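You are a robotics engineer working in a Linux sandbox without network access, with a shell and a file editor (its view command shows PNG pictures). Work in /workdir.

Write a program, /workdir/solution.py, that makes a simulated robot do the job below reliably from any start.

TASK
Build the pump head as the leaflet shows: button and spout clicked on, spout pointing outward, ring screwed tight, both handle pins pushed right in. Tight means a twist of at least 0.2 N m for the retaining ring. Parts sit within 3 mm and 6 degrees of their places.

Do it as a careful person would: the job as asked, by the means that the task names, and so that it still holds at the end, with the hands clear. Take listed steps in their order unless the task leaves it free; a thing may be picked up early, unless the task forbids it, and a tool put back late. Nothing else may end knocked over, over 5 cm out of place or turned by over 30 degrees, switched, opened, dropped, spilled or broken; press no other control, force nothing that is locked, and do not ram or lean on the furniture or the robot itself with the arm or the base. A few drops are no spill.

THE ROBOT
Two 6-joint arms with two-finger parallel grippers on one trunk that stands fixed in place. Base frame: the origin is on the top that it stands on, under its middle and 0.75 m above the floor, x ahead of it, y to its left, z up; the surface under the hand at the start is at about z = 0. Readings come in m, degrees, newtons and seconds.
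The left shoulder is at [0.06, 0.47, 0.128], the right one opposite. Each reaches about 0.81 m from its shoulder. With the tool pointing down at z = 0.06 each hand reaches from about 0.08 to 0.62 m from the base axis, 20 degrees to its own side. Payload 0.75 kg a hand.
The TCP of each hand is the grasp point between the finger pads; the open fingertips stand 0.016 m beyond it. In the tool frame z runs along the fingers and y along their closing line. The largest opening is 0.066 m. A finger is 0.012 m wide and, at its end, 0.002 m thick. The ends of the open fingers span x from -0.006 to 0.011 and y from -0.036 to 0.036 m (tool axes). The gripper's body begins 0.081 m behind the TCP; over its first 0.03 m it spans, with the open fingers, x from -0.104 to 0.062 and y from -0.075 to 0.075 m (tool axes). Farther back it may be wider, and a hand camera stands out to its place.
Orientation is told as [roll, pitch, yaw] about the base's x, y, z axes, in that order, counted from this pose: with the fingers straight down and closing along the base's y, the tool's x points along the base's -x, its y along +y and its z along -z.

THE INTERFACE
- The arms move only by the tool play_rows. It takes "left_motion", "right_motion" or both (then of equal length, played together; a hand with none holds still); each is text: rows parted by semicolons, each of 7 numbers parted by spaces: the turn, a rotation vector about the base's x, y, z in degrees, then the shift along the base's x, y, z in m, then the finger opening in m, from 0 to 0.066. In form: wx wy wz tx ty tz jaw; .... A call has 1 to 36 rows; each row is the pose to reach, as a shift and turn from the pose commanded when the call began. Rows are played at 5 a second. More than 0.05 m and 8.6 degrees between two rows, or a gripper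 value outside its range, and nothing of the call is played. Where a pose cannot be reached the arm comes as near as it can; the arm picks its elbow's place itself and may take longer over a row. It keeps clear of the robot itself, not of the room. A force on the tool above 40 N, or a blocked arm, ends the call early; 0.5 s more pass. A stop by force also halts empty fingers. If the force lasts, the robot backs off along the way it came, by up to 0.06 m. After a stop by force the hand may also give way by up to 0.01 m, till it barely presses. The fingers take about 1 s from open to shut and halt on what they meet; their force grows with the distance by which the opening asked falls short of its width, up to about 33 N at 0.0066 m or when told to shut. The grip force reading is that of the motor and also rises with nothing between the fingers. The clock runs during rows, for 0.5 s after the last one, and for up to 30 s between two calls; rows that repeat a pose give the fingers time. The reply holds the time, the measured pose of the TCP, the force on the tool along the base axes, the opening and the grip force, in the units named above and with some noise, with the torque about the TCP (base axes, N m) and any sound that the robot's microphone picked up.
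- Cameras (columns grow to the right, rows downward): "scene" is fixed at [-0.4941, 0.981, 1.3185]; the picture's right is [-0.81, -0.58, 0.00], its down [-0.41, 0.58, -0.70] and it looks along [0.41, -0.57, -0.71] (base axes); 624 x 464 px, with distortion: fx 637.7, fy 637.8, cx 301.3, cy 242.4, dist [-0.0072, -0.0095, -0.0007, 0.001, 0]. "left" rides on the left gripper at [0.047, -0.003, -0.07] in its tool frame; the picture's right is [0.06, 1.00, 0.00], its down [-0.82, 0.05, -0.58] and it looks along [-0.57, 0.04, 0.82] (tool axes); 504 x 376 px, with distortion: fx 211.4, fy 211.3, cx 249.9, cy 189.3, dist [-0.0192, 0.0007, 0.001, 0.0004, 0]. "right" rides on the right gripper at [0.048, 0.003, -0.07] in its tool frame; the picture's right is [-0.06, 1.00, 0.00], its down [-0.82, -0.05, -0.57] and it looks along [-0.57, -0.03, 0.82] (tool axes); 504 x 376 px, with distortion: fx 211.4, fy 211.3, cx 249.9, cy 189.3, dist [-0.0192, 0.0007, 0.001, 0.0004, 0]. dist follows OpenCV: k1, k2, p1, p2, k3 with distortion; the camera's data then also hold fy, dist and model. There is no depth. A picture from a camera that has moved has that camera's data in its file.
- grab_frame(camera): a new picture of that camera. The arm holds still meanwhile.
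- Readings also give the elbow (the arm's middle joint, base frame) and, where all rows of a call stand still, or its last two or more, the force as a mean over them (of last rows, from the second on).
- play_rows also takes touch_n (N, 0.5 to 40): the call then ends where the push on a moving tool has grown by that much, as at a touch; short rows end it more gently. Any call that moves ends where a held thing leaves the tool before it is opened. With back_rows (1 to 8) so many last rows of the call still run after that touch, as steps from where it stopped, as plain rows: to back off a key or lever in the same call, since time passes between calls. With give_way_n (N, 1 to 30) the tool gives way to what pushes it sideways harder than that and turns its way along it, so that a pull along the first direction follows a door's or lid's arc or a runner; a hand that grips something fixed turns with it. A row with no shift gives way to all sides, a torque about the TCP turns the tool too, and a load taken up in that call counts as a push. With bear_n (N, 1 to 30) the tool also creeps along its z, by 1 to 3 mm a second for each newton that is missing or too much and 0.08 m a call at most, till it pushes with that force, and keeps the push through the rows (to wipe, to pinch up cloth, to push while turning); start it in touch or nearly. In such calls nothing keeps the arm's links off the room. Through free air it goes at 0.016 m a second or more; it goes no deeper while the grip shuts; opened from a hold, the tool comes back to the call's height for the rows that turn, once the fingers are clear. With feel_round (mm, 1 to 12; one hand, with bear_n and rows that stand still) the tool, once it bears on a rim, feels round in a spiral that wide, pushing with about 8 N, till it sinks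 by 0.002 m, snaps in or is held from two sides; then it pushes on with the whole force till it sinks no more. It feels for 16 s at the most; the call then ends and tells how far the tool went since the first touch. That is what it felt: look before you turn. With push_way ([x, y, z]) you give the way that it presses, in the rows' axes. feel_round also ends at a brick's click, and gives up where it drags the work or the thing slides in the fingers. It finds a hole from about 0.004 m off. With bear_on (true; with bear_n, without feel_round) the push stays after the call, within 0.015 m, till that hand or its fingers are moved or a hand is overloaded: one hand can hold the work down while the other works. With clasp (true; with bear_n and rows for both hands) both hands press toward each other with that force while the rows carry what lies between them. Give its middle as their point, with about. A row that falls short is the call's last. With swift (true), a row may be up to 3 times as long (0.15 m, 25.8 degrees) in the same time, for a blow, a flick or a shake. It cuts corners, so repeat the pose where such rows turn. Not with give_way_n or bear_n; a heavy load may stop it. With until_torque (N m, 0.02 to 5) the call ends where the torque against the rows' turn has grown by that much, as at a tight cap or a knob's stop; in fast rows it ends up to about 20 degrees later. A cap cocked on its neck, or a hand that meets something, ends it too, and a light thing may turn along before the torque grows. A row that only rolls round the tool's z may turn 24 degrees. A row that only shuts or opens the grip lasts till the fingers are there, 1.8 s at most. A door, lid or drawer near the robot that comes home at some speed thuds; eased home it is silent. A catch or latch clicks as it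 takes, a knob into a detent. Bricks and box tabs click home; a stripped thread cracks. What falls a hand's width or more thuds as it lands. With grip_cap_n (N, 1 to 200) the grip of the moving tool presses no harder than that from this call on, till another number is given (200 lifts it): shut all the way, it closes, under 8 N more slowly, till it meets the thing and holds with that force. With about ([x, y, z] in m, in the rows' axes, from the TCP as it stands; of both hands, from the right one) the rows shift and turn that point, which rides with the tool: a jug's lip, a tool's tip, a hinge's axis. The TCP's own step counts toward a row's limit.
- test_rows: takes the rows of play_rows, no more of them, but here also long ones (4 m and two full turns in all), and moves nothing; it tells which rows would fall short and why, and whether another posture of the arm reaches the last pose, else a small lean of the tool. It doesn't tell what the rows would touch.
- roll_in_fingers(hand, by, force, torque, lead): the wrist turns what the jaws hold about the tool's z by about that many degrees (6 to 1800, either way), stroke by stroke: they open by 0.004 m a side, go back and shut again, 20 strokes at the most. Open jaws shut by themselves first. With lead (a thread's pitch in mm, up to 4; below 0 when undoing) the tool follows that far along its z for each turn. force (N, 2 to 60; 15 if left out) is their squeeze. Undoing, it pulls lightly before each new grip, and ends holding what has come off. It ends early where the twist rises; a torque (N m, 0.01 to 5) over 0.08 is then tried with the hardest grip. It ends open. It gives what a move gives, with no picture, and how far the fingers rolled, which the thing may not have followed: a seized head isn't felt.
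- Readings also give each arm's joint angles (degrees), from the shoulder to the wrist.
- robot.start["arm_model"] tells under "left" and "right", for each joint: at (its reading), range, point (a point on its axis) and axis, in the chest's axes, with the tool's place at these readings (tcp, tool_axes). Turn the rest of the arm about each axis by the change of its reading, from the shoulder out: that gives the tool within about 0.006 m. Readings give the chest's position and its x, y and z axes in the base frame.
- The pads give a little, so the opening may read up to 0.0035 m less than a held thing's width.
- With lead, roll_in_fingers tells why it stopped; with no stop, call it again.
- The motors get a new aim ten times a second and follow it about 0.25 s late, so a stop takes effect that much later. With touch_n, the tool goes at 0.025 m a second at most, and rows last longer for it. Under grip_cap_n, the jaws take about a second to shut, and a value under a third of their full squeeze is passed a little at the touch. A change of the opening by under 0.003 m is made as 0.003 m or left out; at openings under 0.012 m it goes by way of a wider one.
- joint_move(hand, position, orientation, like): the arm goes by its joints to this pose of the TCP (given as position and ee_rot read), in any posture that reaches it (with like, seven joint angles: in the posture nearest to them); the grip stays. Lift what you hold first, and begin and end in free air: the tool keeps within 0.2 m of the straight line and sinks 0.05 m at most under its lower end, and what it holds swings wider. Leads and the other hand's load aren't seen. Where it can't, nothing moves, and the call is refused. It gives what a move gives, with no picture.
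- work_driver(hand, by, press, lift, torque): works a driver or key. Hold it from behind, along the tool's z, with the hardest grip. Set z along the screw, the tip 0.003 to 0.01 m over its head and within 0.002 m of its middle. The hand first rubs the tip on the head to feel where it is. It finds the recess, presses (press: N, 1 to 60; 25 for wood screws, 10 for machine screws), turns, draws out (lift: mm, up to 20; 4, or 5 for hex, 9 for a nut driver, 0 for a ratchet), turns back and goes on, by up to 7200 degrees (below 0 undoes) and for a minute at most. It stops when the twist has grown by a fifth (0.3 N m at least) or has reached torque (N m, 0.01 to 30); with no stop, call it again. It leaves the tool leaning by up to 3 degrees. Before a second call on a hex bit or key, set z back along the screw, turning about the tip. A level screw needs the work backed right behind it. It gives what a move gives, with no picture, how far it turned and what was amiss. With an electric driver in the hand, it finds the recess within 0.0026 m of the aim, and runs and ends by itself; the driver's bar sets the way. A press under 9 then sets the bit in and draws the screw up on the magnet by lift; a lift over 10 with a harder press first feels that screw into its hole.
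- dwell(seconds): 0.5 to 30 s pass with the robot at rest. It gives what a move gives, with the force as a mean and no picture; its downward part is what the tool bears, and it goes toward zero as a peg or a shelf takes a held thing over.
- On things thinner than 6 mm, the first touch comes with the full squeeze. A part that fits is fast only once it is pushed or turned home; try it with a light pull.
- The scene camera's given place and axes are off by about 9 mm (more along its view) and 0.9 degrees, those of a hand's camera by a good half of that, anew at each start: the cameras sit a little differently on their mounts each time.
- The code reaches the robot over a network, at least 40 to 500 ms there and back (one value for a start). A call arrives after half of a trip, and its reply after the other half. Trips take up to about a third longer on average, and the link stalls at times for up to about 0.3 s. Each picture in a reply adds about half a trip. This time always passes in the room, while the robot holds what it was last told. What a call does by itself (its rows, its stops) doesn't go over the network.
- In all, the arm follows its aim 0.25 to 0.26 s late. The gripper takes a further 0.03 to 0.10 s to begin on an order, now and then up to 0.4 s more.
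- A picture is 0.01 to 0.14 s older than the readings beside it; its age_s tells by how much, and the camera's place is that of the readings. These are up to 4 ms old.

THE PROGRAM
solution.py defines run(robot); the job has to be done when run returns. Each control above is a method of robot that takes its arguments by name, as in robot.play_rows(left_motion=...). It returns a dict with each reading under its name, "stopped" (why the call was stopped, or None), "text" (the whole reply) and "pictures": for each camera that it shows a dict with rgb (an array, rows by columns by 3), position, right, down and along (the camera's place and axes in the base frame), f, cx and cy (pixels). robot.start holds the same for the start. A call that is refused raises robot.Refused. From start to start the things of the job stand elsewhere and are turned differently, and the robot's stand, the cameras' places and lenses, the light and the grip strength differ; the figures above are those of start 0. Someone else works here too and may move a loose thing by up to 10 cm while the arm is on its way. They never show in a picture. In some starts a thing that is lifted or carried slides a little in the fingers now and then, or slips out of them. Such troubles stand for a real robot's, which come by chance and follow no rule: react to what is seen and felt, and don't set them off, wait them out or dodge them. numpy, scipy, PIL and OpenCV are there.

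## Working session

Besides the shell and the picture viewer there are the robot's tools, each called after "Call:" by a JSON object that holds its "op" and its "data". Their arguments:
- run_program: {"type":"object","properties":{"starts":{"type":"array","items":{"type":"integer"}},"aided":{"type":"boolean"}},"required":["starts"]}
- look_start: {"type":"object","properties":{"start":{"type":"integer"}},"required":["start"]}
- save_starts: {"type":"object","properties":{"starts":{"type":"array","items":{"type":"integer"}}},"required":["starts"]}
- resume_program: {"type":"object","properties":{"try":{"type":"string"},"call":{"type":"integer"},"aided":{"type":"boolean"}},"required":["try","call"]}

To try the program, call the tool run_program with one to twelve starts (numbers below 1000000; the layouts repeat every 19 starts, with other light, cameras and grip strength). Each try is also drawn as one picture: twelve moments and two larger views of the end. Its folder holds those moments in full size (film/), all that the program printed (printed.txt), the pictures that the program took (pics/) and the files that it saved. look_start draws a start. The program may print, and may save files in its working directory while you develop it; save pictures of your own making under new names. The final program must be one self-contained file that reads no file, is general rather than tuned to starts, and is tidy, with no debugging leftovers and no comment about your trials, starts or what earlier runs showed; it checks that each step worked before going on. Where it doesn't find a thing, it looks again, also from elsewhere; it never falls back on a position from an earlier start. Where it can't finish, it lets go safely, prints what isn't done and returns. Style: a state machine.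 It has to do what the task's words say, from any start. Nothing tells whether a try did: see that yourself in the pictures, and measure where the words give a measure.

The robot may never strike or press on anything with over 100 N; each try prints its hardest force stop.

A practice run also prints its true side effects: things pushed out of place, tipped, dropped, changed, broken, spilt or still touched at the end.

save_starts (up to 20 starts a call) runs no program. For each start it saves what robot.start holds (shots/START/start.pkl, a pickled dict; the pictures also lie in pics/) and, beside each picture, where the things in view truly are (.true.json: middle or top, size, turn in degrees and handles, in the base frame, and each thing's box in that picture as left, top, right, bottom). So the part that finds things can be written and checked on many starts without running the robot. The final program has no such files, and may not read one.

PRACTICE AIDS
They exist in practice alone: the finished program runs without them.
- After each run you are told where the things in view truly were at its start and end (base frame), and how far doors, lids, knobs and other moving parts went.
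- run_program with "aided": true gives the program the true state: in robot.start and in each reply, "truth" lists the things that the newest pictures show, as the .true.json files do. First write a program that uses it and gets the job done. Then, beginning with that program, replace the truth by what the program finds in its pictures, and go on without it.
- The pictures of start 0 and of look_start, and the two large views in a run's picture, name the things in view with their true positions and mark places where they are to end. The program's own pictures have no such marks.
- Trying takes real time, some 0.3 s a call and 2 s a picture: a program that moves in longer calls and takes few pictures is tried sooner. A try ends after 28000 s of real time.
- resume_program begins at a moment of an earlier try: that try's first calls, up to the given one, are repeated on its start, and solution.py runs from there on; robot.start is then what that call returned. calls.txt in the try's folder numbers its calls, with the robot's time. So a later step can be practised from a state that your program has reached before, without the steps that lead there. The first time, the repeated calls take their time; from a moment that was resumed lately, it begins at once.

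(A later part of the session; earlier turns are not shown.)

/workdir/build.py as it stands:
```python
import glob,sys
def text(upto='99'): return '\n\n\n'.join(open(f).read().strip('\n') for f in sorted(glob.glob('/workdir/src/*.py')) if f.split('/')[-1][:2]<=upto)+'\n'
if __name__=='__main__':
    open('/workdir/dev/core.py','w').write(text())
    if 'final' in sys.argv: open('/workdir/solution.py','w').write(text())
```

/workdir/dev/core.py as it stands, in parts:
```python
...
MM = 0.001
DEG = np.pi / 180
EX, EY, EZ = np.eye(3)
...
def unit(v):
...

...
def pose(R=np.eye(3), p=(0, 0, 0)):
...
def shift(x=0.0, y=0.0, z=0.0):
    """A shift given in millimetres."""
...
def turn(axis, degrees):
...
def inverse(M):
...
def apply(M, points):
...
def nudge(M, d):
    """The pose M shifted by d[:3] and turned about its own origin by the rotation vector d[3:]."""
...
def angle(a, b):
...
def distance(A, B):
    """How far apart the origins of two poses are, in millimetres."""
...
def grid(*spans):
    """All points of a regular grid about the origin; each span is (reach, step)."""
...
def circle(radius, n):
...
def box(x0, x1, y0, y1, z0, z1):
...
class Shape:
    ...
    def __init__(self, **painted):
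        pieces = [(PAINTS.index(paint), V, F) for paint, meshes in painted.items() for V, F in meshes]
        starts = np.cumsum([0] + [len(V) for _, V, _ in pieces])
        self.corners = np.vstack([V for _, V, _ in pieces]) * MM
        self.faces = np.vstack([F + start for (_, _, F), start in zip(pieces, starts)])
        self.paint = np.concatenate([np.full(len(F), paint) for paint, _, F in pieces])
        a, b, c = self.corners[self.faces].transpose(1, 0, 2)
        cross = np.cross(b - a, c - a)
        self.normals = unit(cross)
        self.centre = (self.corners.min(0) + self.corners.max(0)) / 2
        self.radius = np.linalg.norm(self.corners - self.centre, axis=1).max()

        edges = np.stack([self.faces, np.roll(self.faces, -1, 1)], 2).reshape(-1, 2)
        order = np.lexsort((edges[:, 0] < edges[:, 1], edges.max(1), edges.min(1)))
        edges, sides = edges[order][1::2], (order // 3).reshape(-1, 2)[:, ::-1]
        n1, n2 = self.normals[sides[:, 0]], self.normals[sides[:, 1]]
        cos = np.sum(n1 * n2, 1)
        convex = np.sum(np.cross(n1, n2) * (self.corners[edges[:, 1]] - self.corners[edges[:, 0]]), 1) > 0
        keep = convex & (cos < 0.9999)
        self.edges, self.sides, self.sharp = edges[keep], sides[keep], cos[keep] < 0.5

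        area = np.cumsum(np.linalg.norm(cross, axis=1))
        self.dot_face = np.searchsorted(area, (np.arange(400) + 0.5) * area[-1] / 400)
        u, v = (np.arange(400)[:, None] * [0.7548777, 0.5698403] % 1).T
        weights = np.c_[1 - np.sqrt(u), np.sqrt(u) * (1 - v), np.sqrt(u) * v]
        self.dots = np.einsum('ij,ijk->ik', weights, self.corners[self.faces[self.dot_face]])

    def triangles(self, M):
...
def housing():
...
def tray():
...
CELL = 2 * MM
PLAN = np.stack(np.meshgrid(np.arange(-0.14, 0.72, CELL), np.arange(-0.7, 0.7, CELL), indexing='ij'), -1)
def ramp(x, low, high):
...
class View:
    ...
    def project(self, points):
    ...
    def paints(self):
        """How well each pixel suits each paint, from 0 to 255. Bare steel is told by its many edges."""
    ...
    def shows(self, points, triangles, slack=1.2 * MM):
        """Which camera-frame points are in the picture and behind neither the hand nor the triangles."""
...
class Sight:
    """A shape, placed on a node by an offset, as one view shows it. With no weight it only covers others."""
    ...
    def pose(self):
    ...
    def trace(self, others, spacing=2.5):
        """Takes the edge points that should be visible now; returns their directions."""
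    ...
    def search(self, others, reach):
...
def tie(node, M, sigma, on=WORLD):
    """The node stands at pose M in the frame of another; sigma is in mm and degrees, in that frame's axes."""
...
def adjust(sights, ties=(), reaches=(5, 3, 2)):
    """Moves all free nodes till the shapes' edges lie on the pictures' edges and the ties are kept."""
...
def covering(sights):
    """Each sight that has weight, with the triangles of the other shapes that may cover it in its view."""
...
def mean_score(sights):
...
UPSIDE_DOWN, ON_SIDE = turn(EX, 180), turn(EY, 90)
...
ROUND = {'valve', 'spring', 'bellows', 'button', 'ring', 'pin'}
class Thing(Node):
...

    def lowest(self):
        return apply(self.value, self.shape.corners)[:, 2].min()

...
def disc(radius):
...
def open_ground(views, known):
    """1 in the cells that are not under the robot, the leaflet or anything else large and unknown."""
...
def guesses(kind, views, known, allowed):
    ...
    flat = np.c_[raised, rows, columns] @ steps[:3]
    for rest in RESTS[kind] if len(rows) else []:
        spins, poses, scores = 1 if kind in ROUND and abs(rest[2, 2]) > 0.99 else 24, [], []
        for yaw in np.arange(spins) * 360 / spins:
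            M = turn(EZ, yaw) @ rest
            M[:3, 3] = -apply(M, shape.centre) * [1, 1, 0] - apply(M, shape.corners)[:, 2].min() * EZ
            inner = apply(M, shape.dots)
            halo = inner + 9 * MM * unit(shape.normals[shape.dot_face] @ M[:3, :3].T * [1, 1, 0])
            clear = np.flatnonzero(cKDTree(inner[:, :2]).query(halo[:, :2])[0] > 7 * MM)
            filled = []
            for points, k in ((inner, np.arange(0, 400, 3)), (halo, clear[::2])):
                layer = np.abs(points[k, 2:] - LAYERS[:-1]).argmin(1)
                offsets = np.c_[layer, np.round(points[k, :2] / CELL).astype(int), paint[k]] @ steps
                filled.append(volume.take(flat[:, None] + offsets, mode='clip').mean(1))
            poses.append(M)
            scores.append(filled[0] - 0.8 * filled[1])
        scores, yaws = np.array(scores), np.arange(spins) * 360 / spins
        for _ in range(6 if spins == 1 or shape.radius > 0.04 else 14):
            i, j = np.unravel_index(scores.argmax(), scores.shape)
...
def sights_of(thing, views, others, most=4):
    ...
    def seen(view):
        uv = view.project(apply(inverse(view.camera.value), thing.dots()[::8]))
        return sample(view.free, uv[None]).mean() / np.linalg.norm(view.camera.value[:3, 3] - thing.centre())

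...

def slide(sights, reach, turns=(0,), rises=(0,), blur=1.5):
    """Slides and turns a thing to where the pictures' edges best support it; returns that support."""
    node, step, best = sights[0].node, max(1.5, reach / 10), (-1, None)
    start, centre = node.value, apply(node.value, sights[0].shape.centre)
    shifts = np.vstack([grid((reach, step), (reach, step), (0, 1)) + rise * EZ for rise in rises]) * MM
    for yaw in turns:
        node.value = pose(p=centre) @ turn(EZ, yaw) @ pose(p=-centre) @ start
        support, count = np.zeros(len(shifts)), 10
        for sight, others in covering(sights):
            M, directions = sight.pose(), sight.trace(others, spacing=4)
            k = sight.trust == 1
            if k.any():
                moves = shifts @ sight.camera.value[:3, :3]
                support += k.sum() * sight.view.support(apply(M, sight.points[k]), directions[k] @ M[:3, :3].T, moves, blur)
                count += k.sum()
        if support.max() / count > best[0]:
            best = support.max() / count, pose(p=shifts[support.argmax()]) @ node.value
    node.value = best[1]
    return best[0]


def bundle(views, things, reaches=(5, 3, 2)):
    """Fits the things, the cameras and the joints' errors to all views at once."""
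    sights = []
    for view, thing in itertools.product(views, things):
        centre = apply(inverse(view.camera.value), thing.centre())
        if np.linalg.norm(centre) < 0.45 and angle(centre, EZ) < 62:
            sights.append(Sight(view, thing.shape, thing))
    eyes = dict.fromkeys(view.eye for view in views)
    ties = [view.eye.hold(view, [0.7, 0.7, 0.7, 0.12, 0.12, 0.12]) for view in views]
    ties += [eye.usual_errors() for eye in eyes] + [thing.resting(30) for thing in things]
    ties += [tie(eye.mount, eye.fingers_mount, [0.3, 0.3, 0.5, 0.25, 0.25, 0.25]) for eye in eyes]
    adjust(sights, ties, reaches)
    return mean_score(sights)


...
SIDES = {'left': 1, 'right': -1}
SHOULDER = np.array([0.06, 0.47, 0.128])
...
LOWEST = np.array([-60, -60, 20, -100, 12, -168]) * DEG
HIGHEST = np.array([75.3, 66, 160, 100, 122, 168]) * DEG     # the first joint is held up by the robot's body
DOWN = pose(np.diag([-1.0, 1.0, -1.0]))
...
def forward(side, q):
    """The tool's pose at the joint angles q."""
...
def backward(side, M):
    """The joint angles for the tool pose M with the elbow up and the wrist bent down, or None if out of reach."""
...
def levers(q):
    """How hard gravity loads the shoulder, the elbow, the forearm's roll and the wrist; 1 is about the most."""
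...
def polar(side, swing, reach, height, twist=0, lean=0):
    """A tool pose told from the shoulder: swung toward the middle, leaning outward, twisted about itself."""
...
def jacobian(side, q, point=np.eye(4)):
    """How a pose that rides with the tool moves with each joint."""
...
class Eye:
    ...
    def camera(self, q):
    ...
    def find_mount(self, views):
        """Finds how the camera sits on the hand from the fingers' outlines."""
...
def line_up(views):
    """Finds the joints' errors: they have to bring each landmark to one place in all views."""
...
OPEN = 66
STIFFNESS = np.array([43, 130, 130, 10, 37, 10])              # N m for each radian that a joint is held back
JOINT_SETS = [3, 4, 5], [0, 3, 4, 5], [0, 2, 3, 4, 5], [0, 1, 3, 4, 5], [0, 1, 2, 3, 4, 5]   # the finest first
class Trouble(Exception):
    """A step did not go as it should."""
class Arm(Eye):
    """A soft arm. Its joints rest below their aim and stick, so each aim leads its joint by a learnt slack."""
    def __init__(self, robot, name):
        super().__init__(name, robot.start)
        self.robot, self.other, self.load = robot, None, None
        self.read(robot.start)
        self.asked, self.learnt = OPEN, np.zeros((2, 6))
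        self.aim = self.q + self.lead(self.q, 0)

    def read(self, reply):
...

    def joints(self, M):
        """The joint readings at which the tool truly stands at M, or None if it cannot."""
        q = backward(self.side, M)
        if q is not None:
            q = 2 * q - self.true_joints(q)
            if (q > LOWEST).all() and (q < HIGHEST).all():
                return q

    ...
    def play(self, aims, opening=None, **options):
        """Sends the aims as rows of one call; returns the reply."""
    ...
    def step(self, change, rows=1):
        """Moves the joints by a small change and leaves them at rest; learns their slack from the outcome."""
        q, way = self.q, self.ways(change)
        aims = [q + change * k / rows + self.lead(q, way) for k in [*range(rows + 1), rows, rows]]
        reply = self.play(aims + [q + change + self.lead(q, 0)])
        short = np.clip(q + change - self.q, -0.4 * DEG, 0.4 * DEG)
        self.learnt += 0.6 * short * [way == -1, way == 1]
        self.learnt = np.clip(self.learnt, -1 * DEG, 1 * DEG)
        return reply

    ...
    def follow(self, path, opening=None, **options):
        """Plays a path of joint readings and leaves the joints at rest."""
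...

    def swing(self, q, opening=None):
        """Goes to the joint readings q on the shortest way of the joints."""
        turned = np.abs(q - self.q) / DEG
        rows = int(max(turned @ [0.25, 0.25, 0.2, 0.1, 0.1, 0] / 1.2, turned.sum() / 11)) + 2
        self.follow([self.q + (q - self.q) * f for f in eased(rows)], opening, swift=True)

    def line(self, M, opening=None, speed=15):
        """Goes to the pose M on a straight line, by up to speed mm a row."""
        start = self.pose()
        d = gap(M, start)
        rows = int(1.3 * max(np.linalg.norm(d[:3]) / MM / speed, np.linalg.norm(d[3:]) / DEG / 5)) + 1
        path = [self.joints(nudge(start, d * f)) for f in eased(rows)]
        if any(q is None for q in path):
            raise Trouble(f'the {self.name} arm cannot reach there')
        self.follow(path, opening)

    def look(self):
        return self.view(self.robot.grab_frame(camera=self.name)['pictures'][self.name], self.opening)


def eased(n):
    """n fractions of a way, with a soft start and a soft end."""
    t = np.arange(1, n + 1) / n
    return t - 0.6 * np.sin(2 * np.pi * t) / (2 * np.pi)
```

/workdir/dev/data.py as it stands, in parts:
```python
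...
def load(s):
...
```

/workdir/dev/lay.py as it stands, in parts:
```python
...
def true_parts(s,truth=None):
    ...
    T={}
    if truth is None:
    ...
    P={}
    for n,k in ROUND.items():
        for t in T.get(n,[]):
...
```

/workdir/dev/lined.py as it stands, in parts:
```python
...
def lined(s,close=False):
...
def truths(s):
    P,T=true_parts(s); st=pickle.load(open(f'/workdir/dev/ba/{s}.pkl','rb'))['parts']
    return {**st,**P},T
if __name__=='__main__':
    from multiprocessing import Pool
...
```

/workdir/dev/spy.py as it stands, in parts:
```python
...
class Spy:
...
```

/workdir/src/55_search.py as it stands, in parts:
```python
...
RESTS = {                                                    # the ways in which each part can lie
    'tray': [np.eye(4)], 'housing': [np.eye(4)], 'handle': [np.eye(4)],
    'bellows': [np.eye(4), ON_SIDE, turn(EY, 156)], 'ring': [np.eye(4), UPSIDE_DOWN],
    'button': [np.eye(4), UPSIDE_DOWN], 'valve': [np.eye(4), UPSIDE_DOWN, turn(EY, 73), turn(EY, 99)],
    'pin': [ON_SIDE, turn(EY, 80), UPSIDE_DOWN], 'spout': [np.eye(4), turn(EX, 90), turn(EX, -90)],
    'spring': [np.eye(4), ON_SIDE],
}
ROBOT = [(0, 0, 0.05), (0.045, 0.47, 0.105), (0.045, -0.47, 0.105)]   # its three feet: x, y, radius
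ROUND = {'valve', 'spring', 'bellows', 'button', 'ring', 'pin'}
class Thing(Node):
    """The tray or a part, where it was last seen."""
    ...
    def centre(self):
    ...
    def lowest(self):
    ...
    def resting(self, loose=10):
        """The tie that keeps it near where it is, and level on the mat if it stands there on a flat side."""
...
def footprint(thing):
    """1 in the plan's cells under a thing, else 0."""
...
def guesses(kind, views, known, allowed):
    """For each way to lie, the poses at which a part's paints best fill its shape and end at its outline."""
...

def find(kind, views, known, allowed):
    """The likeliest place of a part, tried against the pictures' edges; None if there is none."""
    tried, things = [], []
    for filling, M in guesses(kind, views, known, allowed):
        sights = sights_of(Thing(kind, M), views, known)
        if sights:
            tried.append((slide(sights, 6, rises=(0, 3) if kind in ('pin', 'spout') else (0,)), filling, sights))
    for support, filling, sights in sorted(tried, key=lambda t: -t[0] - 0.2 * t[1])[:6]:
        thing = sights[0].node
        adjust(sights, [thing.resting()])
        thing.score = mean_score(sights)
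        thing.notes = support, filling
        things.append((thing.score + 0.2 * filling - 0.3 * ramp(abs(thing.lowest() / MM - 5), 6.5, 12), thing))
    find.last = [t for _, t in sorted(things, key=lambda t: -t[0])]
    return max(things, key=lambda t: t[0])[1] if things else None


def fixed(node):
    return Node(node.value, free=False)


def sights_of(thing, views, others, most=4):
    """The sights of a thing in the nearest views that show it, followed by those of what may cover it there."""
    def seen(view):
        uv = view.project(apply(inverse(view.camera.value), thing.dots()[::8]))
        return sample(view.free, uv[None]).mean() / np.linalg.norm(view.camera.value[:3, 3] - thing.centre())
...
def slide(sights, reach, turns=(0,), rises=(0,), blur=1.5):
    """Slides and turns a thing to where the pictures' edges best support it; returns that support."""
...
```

View /workdir/v/a.png

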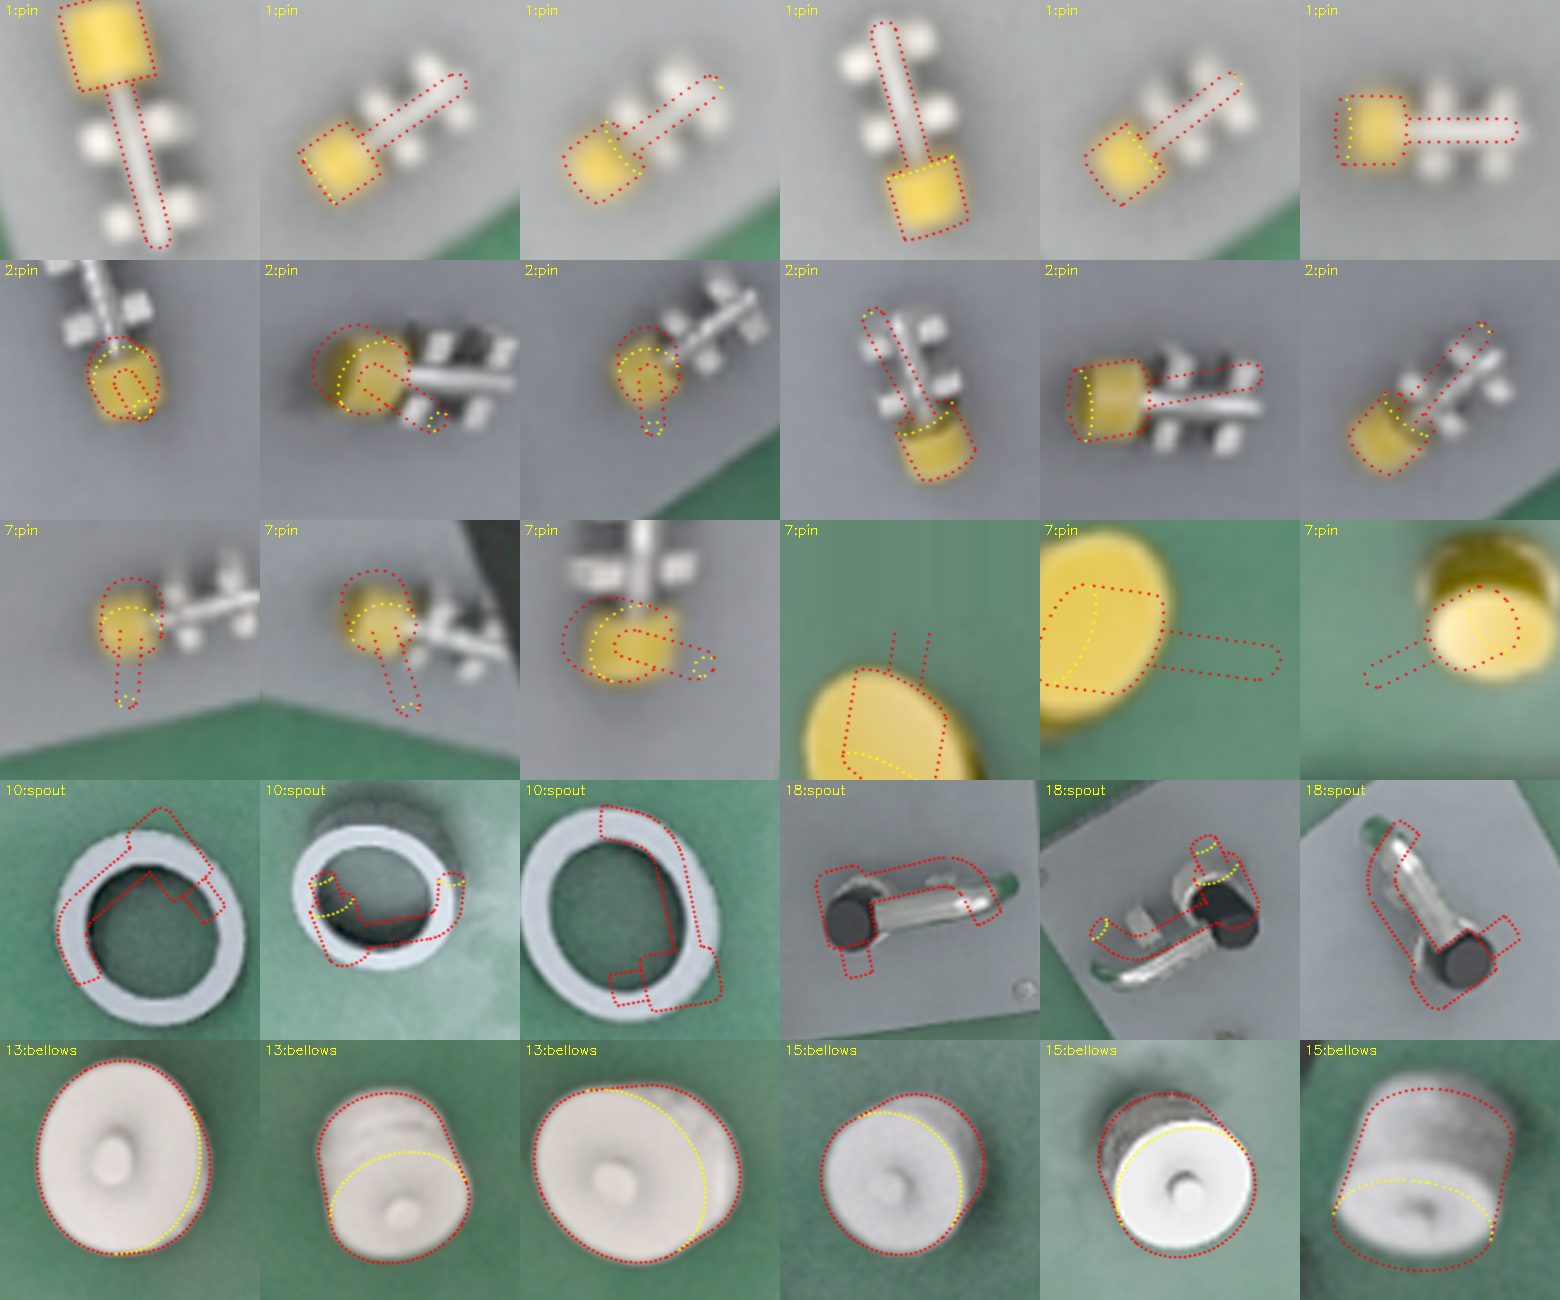

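```bash
cd /workdir && export OMP_NUM_THREADS=1 OPENBLAS_NUM_THREADS=1 && sed -i 's/^ROUND={/NAMED={/; s/in ROUND.items()/in NAMED.items()/' dev/lay.py && python3 - <<'E'
p='src/55_search.py'; s=open(p).read()
s=s.replace("ROBOT = [","""CRADLES = {                                                  # where the tray is shaped to hold a part
    'pin': [shift(36, y, 16) @ turn(EX, 90) for y in (-46.5, 28.5)], 'valve': [shift(-35, -75, 9)],
    'spout': [shift(-12, 65, 10.5) @ turn(EZ, 180)], 'spring': [shift(-35, -10, 8)],
}
ROBOT = [""")
a=s.index("def find(kind"); b=s.index("def fixed(node)")
s=s[:a]+'''def find(kind, views, known, allowed):
    """The likeliest place of a part, tried against the pictures' edges; None if there is none."""
    free = allowed * np.prod([1 - footprint(t) for t in known if t.kind not in ('tray', 'handle')], 0, np.uint8)
    trials = [(0.2 * filling - 0.08 * (kind != 'spout' and abs(M[2, 2] - RESTS[kind][0][2, 2]) > 0.3), M)
              for filling, M in guesses(kind, views, known, free)]
    trials += [(0.15, tray.value @ M) for tray in known if tray.kind == 'tray' for M in CRADLES.get(kind, [])]
    tried, fitted = [], []
    for liking, M in trials:
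        thing = Thing(kind, M)
        sights = sights_of(thing, views, known)
        if sights and all(t.kind != kind or np.linalg.norm(t.centre() - thing.centre()) > 0.012 for t in known):
            tried.append((slide(sights, 6, rises=(0, 3) if kind in ('pin', 'spout') else (0,)) + liking, liking, sights))
    for _, liking, sights in sorted(tried, key=lambda t: -t[0])[:6]:
        thing = sights[0].node
        tilt = angle(thing.value[:3, 2], EZ)
        adjust(sights, [thing.resting()])
        thing.score = mean_score(sights)
        odd = ramp(abs(thing.lowest() / MM - 5), 6.5, 12) + ramp(abs(angle(thing.value[:3, 2], EZ) - tilt), 12, 22)
        fitted.append((thing.score + liking - 0.3 * odd, thing))
        thing.notes = 0, fitted[-1][0]
    find.last = [t for _, t in sorted(fitted, key=lambda t: -t[0])]
    return max(fitted, key=lambda t: t[0])[1] if fitted else None


'''+s[b:]
open(p,'w').write(s)
E
python3 build.py && cd dev; time python3 d3.py | cut -d'|' -f1,3,7,9-
```

```text
 1|hous 29/43 28/42|bell 59/73 41/42|valv 54/70 48/63|pin 45/60 27/38|pin 42/57 24/32|spou 53/61 22/32|spri 52/60 31/39|BA 0.57 12s
 0|hous 37/52 32/47|bell 65/78 37/38|valv 52/68 29/44|pin 50/65 28/36|pin 47/62 27/31|spou 55/63 17/32|spri 53/61 28/32|BA 0.57 13s
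 2|hous 45/60 37/53|bell 65/78 52/31|valv 63/78 29/44|pin 54/69 30/37|pin 53/68 30/37|spou 65/78 23/32|spri 61/70 35/34|BA 0.60 12s
 3|hous 32/44 28/40|bell 57/72 44/33|valv 63/80 31/46|pin 49/64 27/38|pin 42/57 28/37|spou 47/56 30/38|spri 54/65 23/29|BA 0.54 12s
 4|hous 37/53 31/47|bell 58/72 37/28|valv 62/78 49/64|pin 51/66 32/41|pin 49/64 29/37|spou 60/73 23/31|spri 60/69 36/34|BA 0.58 12s
 5|hous 39/54 33/48|bell 56/69 40/36|valv 58/74 39/54|pin 53/68 30/40|pin 48/63 26/34|spou 37/45 25/32|spri 56/65 39/44|BA 0.56 12s
 6|hous 36/50 30/45|bell 53/67 35/44|valv 53/70 38/53|pin 49/64 31/41|pin 46/61 31/41|spou 47/57 38/48|spri 49/56 14/29|BA 0.56 12s
 7|hous 33/46 32/45|bell 74/90 68/41|valv 65/81 38/53|pin 49/64 20/32|pin 47/62 20/32|spou 47/54 29/37|spri 53/62 35/40|BA 0.58 12s
 8|hous 40/52 35/47|bell 62/77 39/39|valv 64/81 29/44|pin 50/65 29/38|pin 49/64 29/38|spou 50/60 29/44|spri 64/75 30/36|BA 0.60 12s
 9|hous 35/51 34/49|bell 63/75 43/36|valv 62/79 35/50|pin 48/63 33/41|pin 46/61 23/30|spou 49/63 25/37|spri 61/70 31/37|BA 0.56 12s
10|hous 37/50 32/45|bell 72/87 45/25|valv 65/81 36/44|pin 53/68 29/39|pin 50/65 35/44|spou 58/72 20/27|spri 62/72 14/29|BA 0.59 13s
11|hous 31/47 29/45|bell 53/68 39/41|valv 63/80 27/36|pin 53/68 35/35|pin 52/67 31/40|spou 56/66 29/38|spri 63/73 31/35|BA 0.54 12s
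12|hous 47/62 40/55|bell 70/84 50/40|valv ??66/84|pin 63/78 20/31|pin 56/71 33/42|spou 58/66 24/32|spri ??67/76|BA 0.63 12s
13|hous 34/47 30/43|bell XX56/72|valv 61/79 38/53|pin 47/62 28/37|pin 45/60 21/28|spou 56/67 21/36|spri 58/68 19/33|BA 0.58 13s
14|hous 41/57 40/55|bell 59/73 37/44|valv 65/82 37/52|pin 54/69 34/42|pin 53/68 34/42|spou 54/65 26/35|spri 61/69 39/41|BA 0.60 11s
15|hous 27/42 26/40|bell 42/55 43/48|valv ??43/53|pin 44/59 23/32|pin 41/56 28/38|spou 50/59 21/36|spri 48/57 33/39|BA 0.54 11s
16|hous 40/55 36/50|bell 63/76 59/40|valv 60/78 48/63|pin 51/66 27/36|pin 49/64 29/38|spou 61/71 27/35|spri 61/71 30/35|BA 0.58 11s
17|hous 36/50 31/45|bell 43/56 34/24|valv 60/76 35/50|pin 52/67 30/39|pin 49/64 29/39|spou XX28/40|spri 59/68 35/40|BA 0.56 12s
18|hous 43/56 40/54|bell 66/82 53/57|valv 69/85 40/55|pin 56/71 27/37|pin 53/68 29/34|spou 62/77 23/29|spri 64/76 29/34|BA 0.62 9s
real	2m11.207s
user	4m12.147s
sys	0m2.343s
```

```bash
cd /workdir/dev && export OMP_NUM_THREADS=1 OPENBLAS_NUM_THREADS=1 && cat > d5.py <<'E'
from lined import *
for s in range(19):
    F,cams=pickle.load(open(f'ba/found{s}.pkl','rb')); P,T=truths(s); out=[]
    for k,M in F:
        c=SHAPES[k].centre; tr=[N for n,N in P.items() if n.rstrip('01')==k]
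        if not tr or k in('tray','pin'): continue
        N=min(tr,key=lambda N:distance(M,N)); d=(apply(M,c)-apply(N,c))/MM; out.append('%s %4.1f %4.1f'%(k[:3],*d[:2]))
    print('%2d'%s,'|'.join(out))
E
python3 d5.py
```

```text
 0 hou  4.7 -2.2|han  1.8 -3.6|rin -1.9 -2.4|but  1.3  0.2|bel -1.8 -0.9|val  6.3 -1.6|spo  6.2 -0.2|spr  2.3  0.3
 1 hou  6.1  2.9|han  6.6  2.2|rin  6.8  1.6|but  6.7  0.7|bel  7.0  1.5|val  3.7  3.6|spo  2.2  2.2|spr  3.7  2.8
 2 hou  2.3  5.1|han  5.8  5.6|rin  8.6  4.8|but  3.9  1.9|bel  5.1  7.1|val  2.9  7.6|spo -2.1  5.6|spr  2.9  6.5
 3 hou -0.5 -1.3|han -4.4 -2.7|rin -3.4  0.2|but -1.4  0.2|bel -1.7 -1.1|val -1.5 -1.7|spo  0.4 -0.6|spr  0.8 -1.9
 4 hou  5.0 -1.5|han  4.5 -2.3|rin  3.6 -1.5|but  3.3 -0.8|bel  3.6 -1.8|val  6.6 -1.8|spo  5.8 -0.6|spr  6.8 -2.0
 5 hou -3.1  1.8|han -0.8  3.3|rin  0.2  2.0|but -1.4  2.3|bel -2.5 -0.1|val -5.4  3.0|spo -5.9  2.2|spr -3.0  3.8
 6 hou -0.8  2.6|han  1.1  1.5|rin  2.1  3.2|but -0.0 -0.5|bel -2.1 -0.0|val -3.3 -0.7|spo -5.7  2.9|spr -5.8  2.5
 7 hou -5.3 -1.6|han -4.5 -1.8|rin -4.9 -1.2|but -4.7 -1.5|bel -4.9 -1.4|val -5.5 -1.0|spo -4.8 -1.1|spr -6.2 -0.2
 8 hou  2.3 -1.3|han  1.8 -0.2|rin  2.2 -0.6|but  2.2 -0.2|bel  1.9 -0.5|val  1.4 -0.2|spo -0.7 -0.3|spr  2.0  0.1
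 9 hou  0.0  0.6|han  0.7  0.7|rin  0.6  0.8|but  0.8  1.2|bel -1.0 -0.1|val  0.6 -0.6|spo  0.4  0.2|spr  0.5  0.4
10 hou  0.7  1.5|han  0.1  1.1|rin -0.4  2.1|but -0.3  1.5|bel  0.1  1.6|val  0.6  1.4|spo  0.2  1.7|spr  0.9  0.9
11 hou  3.7  1.9|han  5.6  1.5|rin  5.3 -0.1|but  4.2  0.4|bel  5.2  1.3|val  3.1  2.9|spo  1.4  1.8|spr  3.0  3.1
12 hou  3.8  0.4|han  6.1  2.2|rin  6.9  1.8|but  6.2  0.5|bel  4.0  2.7|spo  1.4  2.5
13 hou  7.9 -0.8|han  8.0  1.4|rin  9.6 -0.6|but  9.8  2.3|bel 11.6  1.6|val  5.3  1.2|spo  3.8  2.0|spr  7.6  1.5
14 hou -3.3  0.9|han -1.6 -0.5|rin -0.6 -2.0|but -1.8 -1.7|bel -4.4 -0.7|val -2.1 -0.7|spo -3.6  1.5|spr -2.1  1.4
15 hou -3.4  0.4|han -3.2  0.2|rin -2.2  0.2|but -2.9 -0.4|bel -3.4 -0.2|spo -4.2  0.1|spr -4.0  0.5
16 hou -0.0 -3.1|han  0.6 -2.7|rin  0.6 -3.3|but  0.8 -3.0|bel  0.2 -2.8|val -0.6 -2.7|spo  0.4 -2.3|spr  0.1 -2.9
17 hou  2.1 -5.7|han  0.8 -6.5|rin  0.4 -5.6|but  0.4 -5.9|bel -0.3 -4.6|val  2.8 -7.3|spo 12.1  0.7|spr  2.4 -6.7
18 hou  1.0 -1.6|han -0.0 -1.3|rin  1.2 -1.2|but  0.5 -1.7|bel  0.9 -0.9|val  0.3 -1.6|spo  1.1 -0.8|spr  1.2 -0.8
```

```bash
cd /workdir/dev && export OMP_NUM_THREADS=1 OPENBLAS_NUM_THREADS=1 && cat > d6.py <<'E'
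from lined import *
from multiprocessing import Pool
def report(s,eyes,things,tag):
    P,T=truths(s); st=pickle.load(open(f'ba/{s}.pkl','rb')); d=[]
    for t in things:
        if t.kind in P and t.kind not in('tray','spout'): d.append((t.centre()-apply(P[t.kind],t.shape.centre))/MM)
    out=[]
    for h,e in eyes.items():
        q=backward(e.side,polar(e.side,66,500,60)); C=e.camera(q); keep=e.errors.value,e.mount.value
        e.errors.value,e.mount.value=st[h]; C0=e.camera(q); e.errors.value,e.mount.value=keep
        out.append(gap(C,C0)/UNITS)
    return f'{s:2d} {tag} {np.sqrt(np.mean(np.square(d),0))} L{out[0]} R{out[1]}'
def one(s):
    eyes,V=lined(s); F,cams=pickle.load(open(f'ba/found{s}.pkl','rb')); things=[Thing(*f) for f in F]; R=[]
    for v,C in zip(V,cams): v.camera.value=C
    for k in range(4):
        sc=bundle(V,things,(3,2,2))
        if k in(0,3): R.append(report(s,eyes,things,'%.3f'%sc))
    print('\n'.join(R),flush=True)
if __name__=='__main__':
  with Pool(2) as p: p.map(one,[1,2,4,7,13,17],1)
E
time python3 d6.py
```

```text
 1 0.568 [5.91 2.36 0.36] L[ 4.32  0.34 -0.15  0.09 -0.07  0.43] R[ 4.6   2.65 -1.12 -0.05 -0.41  0.26]
 1 0.569 [5.89 2.33 0.36] L[ 4.3   0.34 -0.16  0.09 -0.07  0.43] R[ 4.58  2.62 -1.1  -0.05 -0.41  0.26]
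 2 0.600 [4.99 5.79 0.28] L[ 2.99  3.97  0.93 -0.03  0.03  0.72] R[ 2.46  4.73 -0.32  0.05 -0.4   0.79]
 2 0.600 [5.12 5.79 0.28] L[ 3.05  3.98  0.93 -0.03  0.03  0.73] R[ 2.6   4.73 -0.32  0.06 -0.4   0.77]
 7 0.579 [5.15 1.37 0.34] L[-6.18 -2.31  0.68  0.18  0.06 -0.07] R[-4.74 -1.18  0.72 -0.2   0.12  0.13]
 7 0.580 [5.09 1.41 0.34] L[-5.96 -2.35  0.65  0.19  0.07 -0.08] R[-4.68 -1.18  0.64 -0.22  0.12  0.13]
 4 0.578 [4.92 1.7  0.37] L[ 4.98 -2.79 -0.09 -0.05 -0.27 -0.23] R[ 4.82 -1.29  0.12  0.07 -0.11 -0.16]
 4 0.578 [4.91 1.71 0.37] L[ 4.99 -2.79 -0.09 -0.05 -0.27 -0.23] R[ 4.81 -1.3   0.13  0.07 -0.11 -0.16]
13 0.575 [8.56 1.56 0.41] L[ 5.    1.67  0.27  0.   -0.06  0.75] R[ 4.99  3.88 -2.08  0.22 -0.43  0.56]
13 0.575 [8.62 1.58 0.4 ] L[ 5.07  1.76  0.3  -0.   -0.05  0.76] R[ 5.    3.95 -2.07  0.22 -0.44  0.57]
17 0.564 [1.62 6.12 0.34] L[ 0.88 -5.96 -0.08 -0.02 -0.16 -0.36] R[ 1.33 -4.69  0.84 -0.15 -0.07 -0.5 ]
17 0.564 [1.61 6.14 0.34] L[ 0.84 -5.96 -0.08 -0.02 -0.16 -0.36] R[ 1.31 -4.7   0.85 -0.15 -0.07 -0.5 ]
real	0m10.392s
user	0m18.999s
sys	0m0.574s
```

```bash
cd /workdir && export OMP_NUM_THREADS=1 OPENBLAS_NUM_THREADS=1 && cd dev && cat > k5.py <<'E'
from lay import *
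A=[];B=[]
for s in (2,4,8):
    out,res=pickle.load(open(f'../runs/014_start{s}/out.pkl','rb'))
    for F,q,aim,f,t,st in res[1:]:
        if st: continue
        J=jacobian(-1,q); A.append(aim-q); B.append(J.T@np.r_[f,t])
A=np.array(A);B=np.array(B)
for j in range(6):
    X=np.c_[A[:,j],np.ones(len(A))]; c=np.linalg.lstsq(X,B[:,j],rcond=None)[0]; print(j+1,c,np.std(B[:,j]-X@c),np.std(B[:,j]))
E
python3 k5.py; grep -rl "test_rows" ../runs/*/calls.txt | head -3; grep -h -A3 "test_rows" ../runs/011_start9/calls.txt | head -8 | cut -c1-300; head -c 900 ../runs/011_start9/printed.txt
```

```text
1 [-162.45   -0.05] 0.40159579254732874 1.7627235503510958
2 [-186.99   -1.5 ] 1.359851914946712 4.426853585626632
3 [-363.72   -0.63] 1.0385302060603279 4.616579806138788
4 [-56.07   0.11] 0.17908423769992218 0.969641117928282
5 [-94.45  -1.13] 1.2021349692423962 1.6573104481824952
6 [-5.92 -0.01] 0.08268683665707537 0.08732900282962253
../runs/003_start0/calls.txt
../runs/011_start9/calls.txt
3 4.0 s test_rows
4 4.3 s test_rows
5 4.6 s test_rows
6 4.9 s test_rows
7 5.2 s test_rows
8 5.8 s test_rows
9 6.3 s test_rows
10 7.0 s test_rows
0.2 0.1 right hand would fall short: row 4, 5, 6, 7, 8, 9, 10, 11, 12, 13 (row 4: the arm would meet the robot's body; short by 0.004 m and 1.0 degrees; no clear posture reaches the last pose from here)
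0.3 0.03 right hand would fall short: row 4, 5, 6, 7, 8, 9, 10, 11, 12, 13 (row 4: the arm would meet the robot's body; short by 0.006 m and 1.0 degrees; no clear posture reaches the last pose from here)
0.3 0.2 right hand would fall short: row 4, 5, 6, 7, 8, 9, 10, 11, 12, 13 (row 4: the arm would meet the robot's body; short by 0.006 m and 1.0 degrees; no clear posture reaches the last pose from here)
0.4 0.03 right hand would fall short: row 4, 5, 6, 7, 8, 9, 10, 11, 12, 13 (row 4: the arm would meet the robot's body; short by 0.009 m and 1.0 degrees; no clear posture reaches the last pose from here)
80 right hand would fall short: row 1 (row 1: the arm would meet the robot's body; sho
```

```bash
cd /workdir && export OMP_NUM_THREADS=1 OPENBLAS_NUM_THREADS=1 && python3 - <<'E'
p='src/20_mesh.py'; s=open(p).read()
s=s.replace('''        self.dot_face = np.searchsorted(area, (np.arange(400) + 0.5) * area[-1] / 400)
        u, v = (np.arange(400)[:, None] * [0.7548777, 0.5698403] % 1).T
''','''        n = max(300, int(area[-1] / 2 / (3.5 * MM) ** 2))
        self.dot_face = np.searchsorted(area, (np.arange(n) + 0.5) * area[-1] / n)
        self.few = np.linspace(0, n - 1, 140).astype(int)
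        u, v = (np.arange(n)[:, None] * [0.7548777, 0.5698403] % 1).T
''')
open(p,'w').write(s)
p='src/55_search.py'; s=open(p).read()
s=s.replace("            clear = np.flatnonzero(cKDTree(inner[:, :2]).query(halo[:, :2])[0] > 7 * MM)\n","            clear = shape.few[cKDTree(inner[:, :2]).query(halo[shape.few, :2])[0] > 7 * MM]\n")
s=s.replace("((inner, np.arange(0, 400, 3)), (halo, clear[::2]))","((inner, shape.few), (halo, clear))").replace("thing.dots()[::8]","thing.dots()[thing.shape.few]")
a=s.index("def slide("); b=s.index("def bundle(")
s=s[:a]+'''def slide(sights, poses, shifts, blur=1.5):
    """Puts the first sight's node at the pose and shift that the edges support best; returns that support."""
    node, best = sights[0].node, (-1, None)
    for node.value in poses:
        support, count = np.zeros(len(shifts)), 10
        for sight, others in covering(sights):
            M, directions = sight.pose(), sight.trace(others, spacing=4)
            k = sight.trust == 1
            if k.any():
                edges = apply(M, sight.points[k]), directions[k] @ M[:3, :3].T
                support += k.sum() * sight.view.support(*edges, shifts @ sight.camera.value[:3, :3], blur)
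                count += k.sum()
        if support.max() / count > best[0]:
            best = support.max() / count, pose(p=shifts[support.argmax()]) @ node.value
    node.value = best[1]
    return best[0]


'''+s[b:]
s=s.replace("            tried.append((slide(sights, 6, rises=(0, 3) if kind in ('pin', 'spout') else (0,)) + liking, liking, sights))","            shifts = grid((6, 1.5), (6, 1.5), (3 * (kind in ('pin', 'spout')), 3)) * MM\n            tried.append((slide(sights, [M], shifts) + liking, liking, sights))")
s=s.replace('''    def lowest(self):''','''    def spun(self, degrees):
        """Its pose if it were turned about the upright through its middle."""
        return pose(p=self.centre()) @ turn(EZ, degrees) @ pose(p=-self.centre()) @ self.value

    def lowest(self):''')
open(p,'w').write(s)
p='src/70_arm.py'; s=open(p).read()
s=s.replace("[43, 130, 130, 10, 37, 10])              ","[165, 265, 280, 52, 120, 20])            ").replace("self.learnt += 0.6 * short","self.learnt += 0.25 * short")
a=s.index("    def swing(self"); b=s.index("    def line(self")
s=s[:a]+'''    def swing(self, *corners, opening=None):
        """Goes through some joint readings, from each to the next on the shortest way of the joints."""
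        self.follow(joint_path([self.q, *corners]), opening, swift=True)

'''+s[b:]
s=s.replace('''    def look(self):''','''    def grip(self, opening):
        """Moves the fingers alone."""
        self.play([self.aim] * 3, opening)

    def look(self):''')
s=s.replace('''def eased(n):''','''def joint_path(corners):
    """The rows of joint readings on a way through some corners, slower at each of them."""
    path = []
    for a, b in zip(corners, corners[1:]):
        turned = np.abs(b - a) / DEG
        if turned.max() > 0.01:
            rows = int(max(turned @ [0.21, 0.21, 0.17, 0.08, 0.08, 0], turned.sum() / 11)) + 2
            path += [a + (b - a) * f for f in eased(rows)]
    return path or corners[-1:]


def eased(n):''')
open(p,'w').write(s)
E
cat > src/75_grips.py <<'E'
# ---------------------------------------------------------------------------------------------- grips

PAD_X, TIP_Z = 2.5, 16                                       # the middle and the end of the pads in the tool's frame
HAND_BOXES = np.array([[(28, -26, -101), (78, 26, -58)], [(-104, -75, -200), (62, 75, -81)]])   # camera, body
SPINS = np.arange(0, 360, 15)
LEANS = [0, 10, -10, 20, -20]
PITCHES = LEANS + [s * a for a in range(30, 181, 15) for s in (1, -1)]
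ACROSS = [s * (90 + a) for a in (0, 12, -12, 25, -25) for s in (1, -1)]


class Grip:
    """A way to take a part: the pads close on a site whose z is a cylinder's axis, and reach past it by a depth."""

    def __init__(self, site, width, depth, spin, pitch):
        self.site, self.width = site @ turn(EZ, spin), width
        self.held = shift(PAD_X, 0, TIP_Z - depth) @ inverse(turn(EY, pitch) @ DOWN)     # the site in the tool's frame
        self.tool = self.site @ inverse(self.held)                                       # the tool in the part's frame


def grips(site, width, depth, spins=SPINS, pitches=LEANS):
    return [Grip(site, width, depth, spin, pitch) for spin in spins for pitch in pitches]


GRIPS = {
    'housing': grips(shift(z=50), 53.6, 3.5),
    'valve': grips(shift(z=29), 9.8, 4, pitches=PITCHES),
    'spring': grips(shift(z=29), 23, 4, pitches=PITCHES),
    'bellows': grips(shift(z=42.5), 11, 3.3) + grips(shift(z=28), 47.8, 5, pitches=PITCHES[3:]),
    'button': grips(shift(z=11), 40, 5, pitches=PITCHES),
    'ring': grips(shift(z=11), 59.8, 6, pitches=PITCHES),
    'handle': grips(shift(-69.9, 0, 8), 12.6, 4.5, spins=(90, 270)),
    'pin': grips(shift(z=30.5), 12.6, 4, pitches=ACROSS + [180, 135, -135]),
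    'spout': grips(shift(z=27), 16.8, 5, spins=(0, 180))
             + sum((grips(shift(x, 0, 26.8) @ ON_SIDE, 8.6, 3, np.arange(0, 360, 5), (90, -90)) for x in (19, 27)), []),
}


def box_gap(points, box):
    return np.maximum(box[0] - points, points - box[1]).max(1)


def box_corners(box):
    return np.array(list(itertools.product(*box.T)))


def clearance(M, dots, shut, opened, load=None):
    """How many mm the hand at pose M, its fingers between two openings, keeps from the mat and from some dots."""
    boxes = [*HAND_BOXES] + ([] if load is None else [load])
    tips = box_corners(np.array([(-2, -opened / 2 - 2, TIP_Z), (8, opened / 2 + 2, TIP_Z)]))
    least = apply(M, np.vstack([tips, *map(box_corners, boxes)]) * MM)[:, 2].min() / MM
    points = apply(inverse(M), dots) / MM
    x, y, back = points[:, 0], abs(points[:, 1]), TIP_Z - points[:, 2]
    fingers = np.max([-back, back - 97, 0.94 * (-2 - 0.36 * back - x), x - 8 - 0.2 * back,
                      0.92 * (y - opened / 2 - 2 - 0.43 * back), shut / 2 + 0.1 * back - y], 0)
    return min(gaps.min(initial=least) for gaps in [fingers] + [box_gap(points, box) for box in boxes])


def strain(arm, M):
    """How awkward a pose is for an arm, from 0 up; None if it is out of reach."""
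    q = arm.joints(M)
    if q is None:
        return None
    room = np.minimum(q - LOWEST, HIGHEST - q) / DEG
    return np.sum(ramp(room, np.array([3, 5, 25, 30, 15, 25]), 0)) + (angle(M[:3, 2], -EZ) / 30) ** 2 + 0.5 * levers(q)[1]
E
cat > src/80_bench.py <<'E'
# ------------------------------------------------------------------------------------------ the bench

SURVEY = [(0, 220, 200, -120, 15), (15, 200, 240, -30, -10), (40, 280, 240, 0, -10), (70, 440, 240, -30, -10),
          (65, 420, 220, 50, 0), (40, 360, 220, -70, 10), (25, 250, 200, 100, 15)]
PARK = 5, 240, 240
LARGE = ['tray', 'housing', 'handle', 'ring', 'button', 'bellows']
SMALL = ['valve', 'pin', 'pin', 'spout', 'spring']


class Lost(Trouble):
    """A thing is not where it was thought to be."""

    def __init__(self, thing):
        super().__init__(f'the {thing.kind} is not where it was')
        self.thing = thing


class Bench:
    """The two arms and the things before them."""

    def __init__(self, robot):
        self.robot, self.things, self.seats = robot, [], {}
        self.arms = left, right = [Arm(robot, name) for name in SIDES]
        left.other, right.other = right, left
        self.ground, self.scenery = np.ones(PLAN.shape[:2], np.uint8), np.zeros((0, 3))

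    def thing(self, kind):
        return next(t for t in self.things if t.kind == kind and t not in self.seats)

    def standing(self):
        """The things that no hand holds, with the fitted ones brought along with the housing."""
        for thing, seat in self.seats.items():
            thing.value = self.thing('housing').value @ seat
        return [t for t in self.things if all(t not in self.carried(arm) for arm in self.arms)]

    def group(self, thing):
        return [thing, *self.seats] if thing.kind == 'housing' else [thing]

    def carried(self, arm):
        return self.group(arm.load) if arm.load else []

    def obstacles(self, near=None, but=()):
        """Dots on all that a hand has to keep clear of; dense only about one place, if one is given."""
        dots = np.vstack([t.dots() for t in self.standing() if t not in but] + [self.scenery[:0]])
        if near is None:
            return np.vstack([dots[::5], self.scenery])
        away = np.linalg.norm(dots[:, :2] - near[:2], axis=1)
        scenery = self.scenery[np.linalg.norm(self.scenery[:, :2] - near[:2], axis=1) < 0.25]
        return np.vstack([dots[away < 0.07], dots[(away >= 0.07) & (away < 0.22)][::8], scenery])

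    # ---- looking

    def survey(self):
        """Looks the bench over with both hand cameras, finds how the arms are off and where the things lie."""
        views = []
        for arm in self.arms:
            arm.swing(arm.joints(polar(arm.side, *PARK)))
        for arm in self.arms:
            own = [arm.view(self.robot.start['pictures'][arm.name], OPEN)]
            for place in SURVEY:
                arm.swing(arm.joints(polar(arm.side, *place)))
                own.append(arm.look())
            arm.swing(arm.joints(polar(arm.side, *PARK)))
            arm.find_mount(own)
            views += own
        line_up(views)
        self.views = views
        self.things = []
        for kinds, reaches in ((LARGE, (6, 4, 3)), (SMALL, (3, 2))):
            for kind in kinds:
                thing = find(kind, views, self.things, cv2.erode(self.ground, disc(0.01)))
                self.things += [thing] if thing else []
                if kind == 'tray':
                    self.ground = open_ground(views, self.things)
            bundle(views, self.things, reaches)
        self.ground = open_ground(views, self.things)
        self.scenery = scenery(self.ground)

    def fit(self, thing, views, reach=12, turns=(0, -6, 6, -12, 12)):
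        """Fits a thing to some views near where it was; raises Lost if it is not there."""
        before, covers = thing.value, self.standing() + [t for arm in self.arms for t in self.carried(arm)]
        sights = sights_of(thing, views, covers)
        if sights and reach:
            upright = thing.kind in ROUND and abs(before[2, 2]) > 0.9
            slide(sights, [thing.spun(a) for a in turns[:1 if upright else None]],
                  grid((reach, 1), (reach, 1), (0, 1)) * MM)
        if sights:
            self.standing()
            adjust(sights, [thing.resting()], (4, 2, 2))
        thing.score, thing.paint = mean_score(sights), painted(sights)
        if thing.score < 0.22 or thing.paint < 0.35:
            thing.value = before
            raise Lost(thing)

    def fit_load(self, arm, view):
        """Finds how the load sits in the fingers; raises Lost if it is not there."""
        thing, held, offset = arm.load, arm.held, inverse(arm.site)
        sights = [Sight(view, t.shape, held, offset @ self.seats.get(t, np.eye(4)), float(t is thing), fixed(arm.mount))
                  for t in self.carried(arm)]
        results, start = [], held.value
        for turns, reach in (((0,), 0), (range(-24, 25, 6), 10)):
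            held.value = start
            slide(sights, [nudge(start, np.r_[0, 0, 0, EY * a * DEG]) for a in turns], grid((reach, 1), (0, 1), (reach, 1)) * MM)
            adjust(sights, [tie(held, held.value.copy(), [1, 0.4, 1, 1, 3, 1])], (4, 2, 2))
            results.append((mean_score(sights) - 0.04 * (reach > 0), painted(sights), held.value))
        thing.score, thing.paint, held.value = max(results, key=lambda r: r[0])
        thing.value = arm.pose() @ arm.point()
        if thing.paint < 0.35:
            raise Lost(thing)

    # ---- moving

    def load_box(self, arm):
        if arm.load:
            corners = np.vstack([apply(arm.point() @ self.seats.get(t, np.eye(4)), t.shape.corners)
                                 for t in self.carried(arm)]) / MM
            return np.array([corners.min(0), corners.max(0)])

    def travel(self, arm, M, opening=None):
        """Takes the hand to a pose, no higher over the things on its way than it has to go."""
        goal, dots, load = arm.joints(M), self.obstacles(), self.load_box(arm)
        if goal is None:
            raise Trouble(f'the {arm.name} arm cannot reach there')
        widths = min(arm.opening, opening or OPEN), max(arm.opening, opening or 0)

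        def room(q):
            return clearance(arm.tool(q), dots, *widths, load)

        needed = min(14, room(arm.q) - 1, room(goal) - 1)
        for height in (0, 60, 80, 100, 120, 145, 170, 210, 260):
            corners = [raised(arm, arm.pose(), height), raised(arm, M, height), goal]
            if all(q is not None for q in corners):
                path = joint_path([arm.q] + corners)
                if all(room(q) >= needed and room((q + r) / 2) >= needed for q, r in zip(path, [arm.q] + path)):
                    return arm.swing(*corners, opening=opening)
        raise Trouble(f'the {arm.name} arm finds no clear way')

    def park(self, arm):
        M = polar(arm.side, *PARK)
        if distance(arm.pose(), M) > 40:
            self.travel(arm, M)


def painted(sights):
    """How well the pictures show a shape's paints where it should be in view, from 0 to 1."""
    found = [np.zeros(1)]
    for sight, others in covering(sights):
        shape, M, view = sight.shape, sight.pose(), sight.view
        points = apply(M, shape.dots[shape.few])
        seen = view.shows(points, [shape.triangles(M)] + others)
        columns, rows = view.project(points[seen]).round().astype(int).T
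        found.append(view.paints()[rows, columns, shape.paint[shape.dot_face[shape.few[seen]]]] / 255)
    return np.concatenate(found).mean()


def raised(arm, M, height):
    """The joint readings for the pose M lifted to a height in mm, leaning outward if it has to; else None."""
    outward = unit((M[:3, 3] - SHOULDER * [1, arm.side, 1]) * [1, 1, 0])
    for lean in (0, 8, 16, 25, 35):
        q = arm.joints(nudge(M, np.r_[EZ * max(0, height * MM - M[2, 3]), np.cross(outward, EZ) * lean * DEG]))
        if q is not None:
            return q


def scenery(ground):
    """Dots on the robot's column and on a slope, as steep as the leaflet, that rises over all unknown ground."""
    depth = cv2.distanceTransform(1 - ground, cv2.DIST_L2, 3)[::5, ::5] * CELL
    k = (depth > 0) & (depth < 0.15) & (PLAN[::5, ::5, 0] > -0.08)
    column = [(*at[:2], z) for at in circle(ROBOT[0][2], 16) for z in np.arange(0, 0.4, 0.015)]
    return np.vstack([np.c_[PLAN[::5, ::5][k], 0.02 + 1.5 * depth[k]], column])
E
python3 - <<'E'
p='/workdir/src/70_arm.py'; s=open(p).read()
s=s.replace("        self.robot, self.other, self.load = robot, None, None\n","        self.robot, self.other = robot, None\n        self.load = self.site = self.held = None             # the thing in the hand, where it is gripped, and how\n")
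s=s.replace('''    def joints(self, M):''','''    def point(self):
        """The load's pose in the tool's frame."""
        return self.held.value @ inverse(self.site)

    def joints(self, M):''')
open(p,'w').write(s)
E
python3 build.py && cat > solution.py <<'E'
import sys,time; sys.path.insert(0,'/workdir/dev')
from core import *
from spy import *
def run(robot):
    robot=Spy(robot); L,R=Arm(robot,'left'),Arm(robot,'right'); L.other,R.other=R,L
    for a in (L,R): a.swing(a.joints(polar(a.side,5,240,240)))
    def tool(side,x,y,z,lean,spin): return shift(x,side*y,z)@turn(EX,-side*lean)@turn(EZ,side*spin)@DOWN
    for lspin,llean in ((-90,0),(90,0),(-90,20),(90,20),(-90,35)):
        M=tool(1,270,75,45,llean,lspin); q=L.joints(M)
        if q is None: print('no',lspin,llean); continue
        L.swing(L.joints(shift(z=90)@M),opening=13)
        for rspin,rlean in ((-90,0),(90,0),(0,0),(180,0),(-90,25),(90,25),(0,25),(180,25),(-90,45),(90,45)):
            qs=[R.joints(tool(-1,270,y,110,rlean,rspin)) for y in range(220,-31,-10)]
            qs=[q for q in qs if q is not None]
            if not qs: continue
            t=robot.test_rows(right_motion=R.rows(qs,0))['text']
            import re
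            m=re.search(r'\(row (\d+): ([^;]*)',t)
            print(lspin,llean,'|',rspin,rlean,len(qs),(round(-forward(-1,qs[int(m[1])-1])[1,3]*1000),m[2][14:]) if m else t[:60])
        L.swing(L.joints(polar(1,5,240,240)))
E
```

```text
(no output)
```

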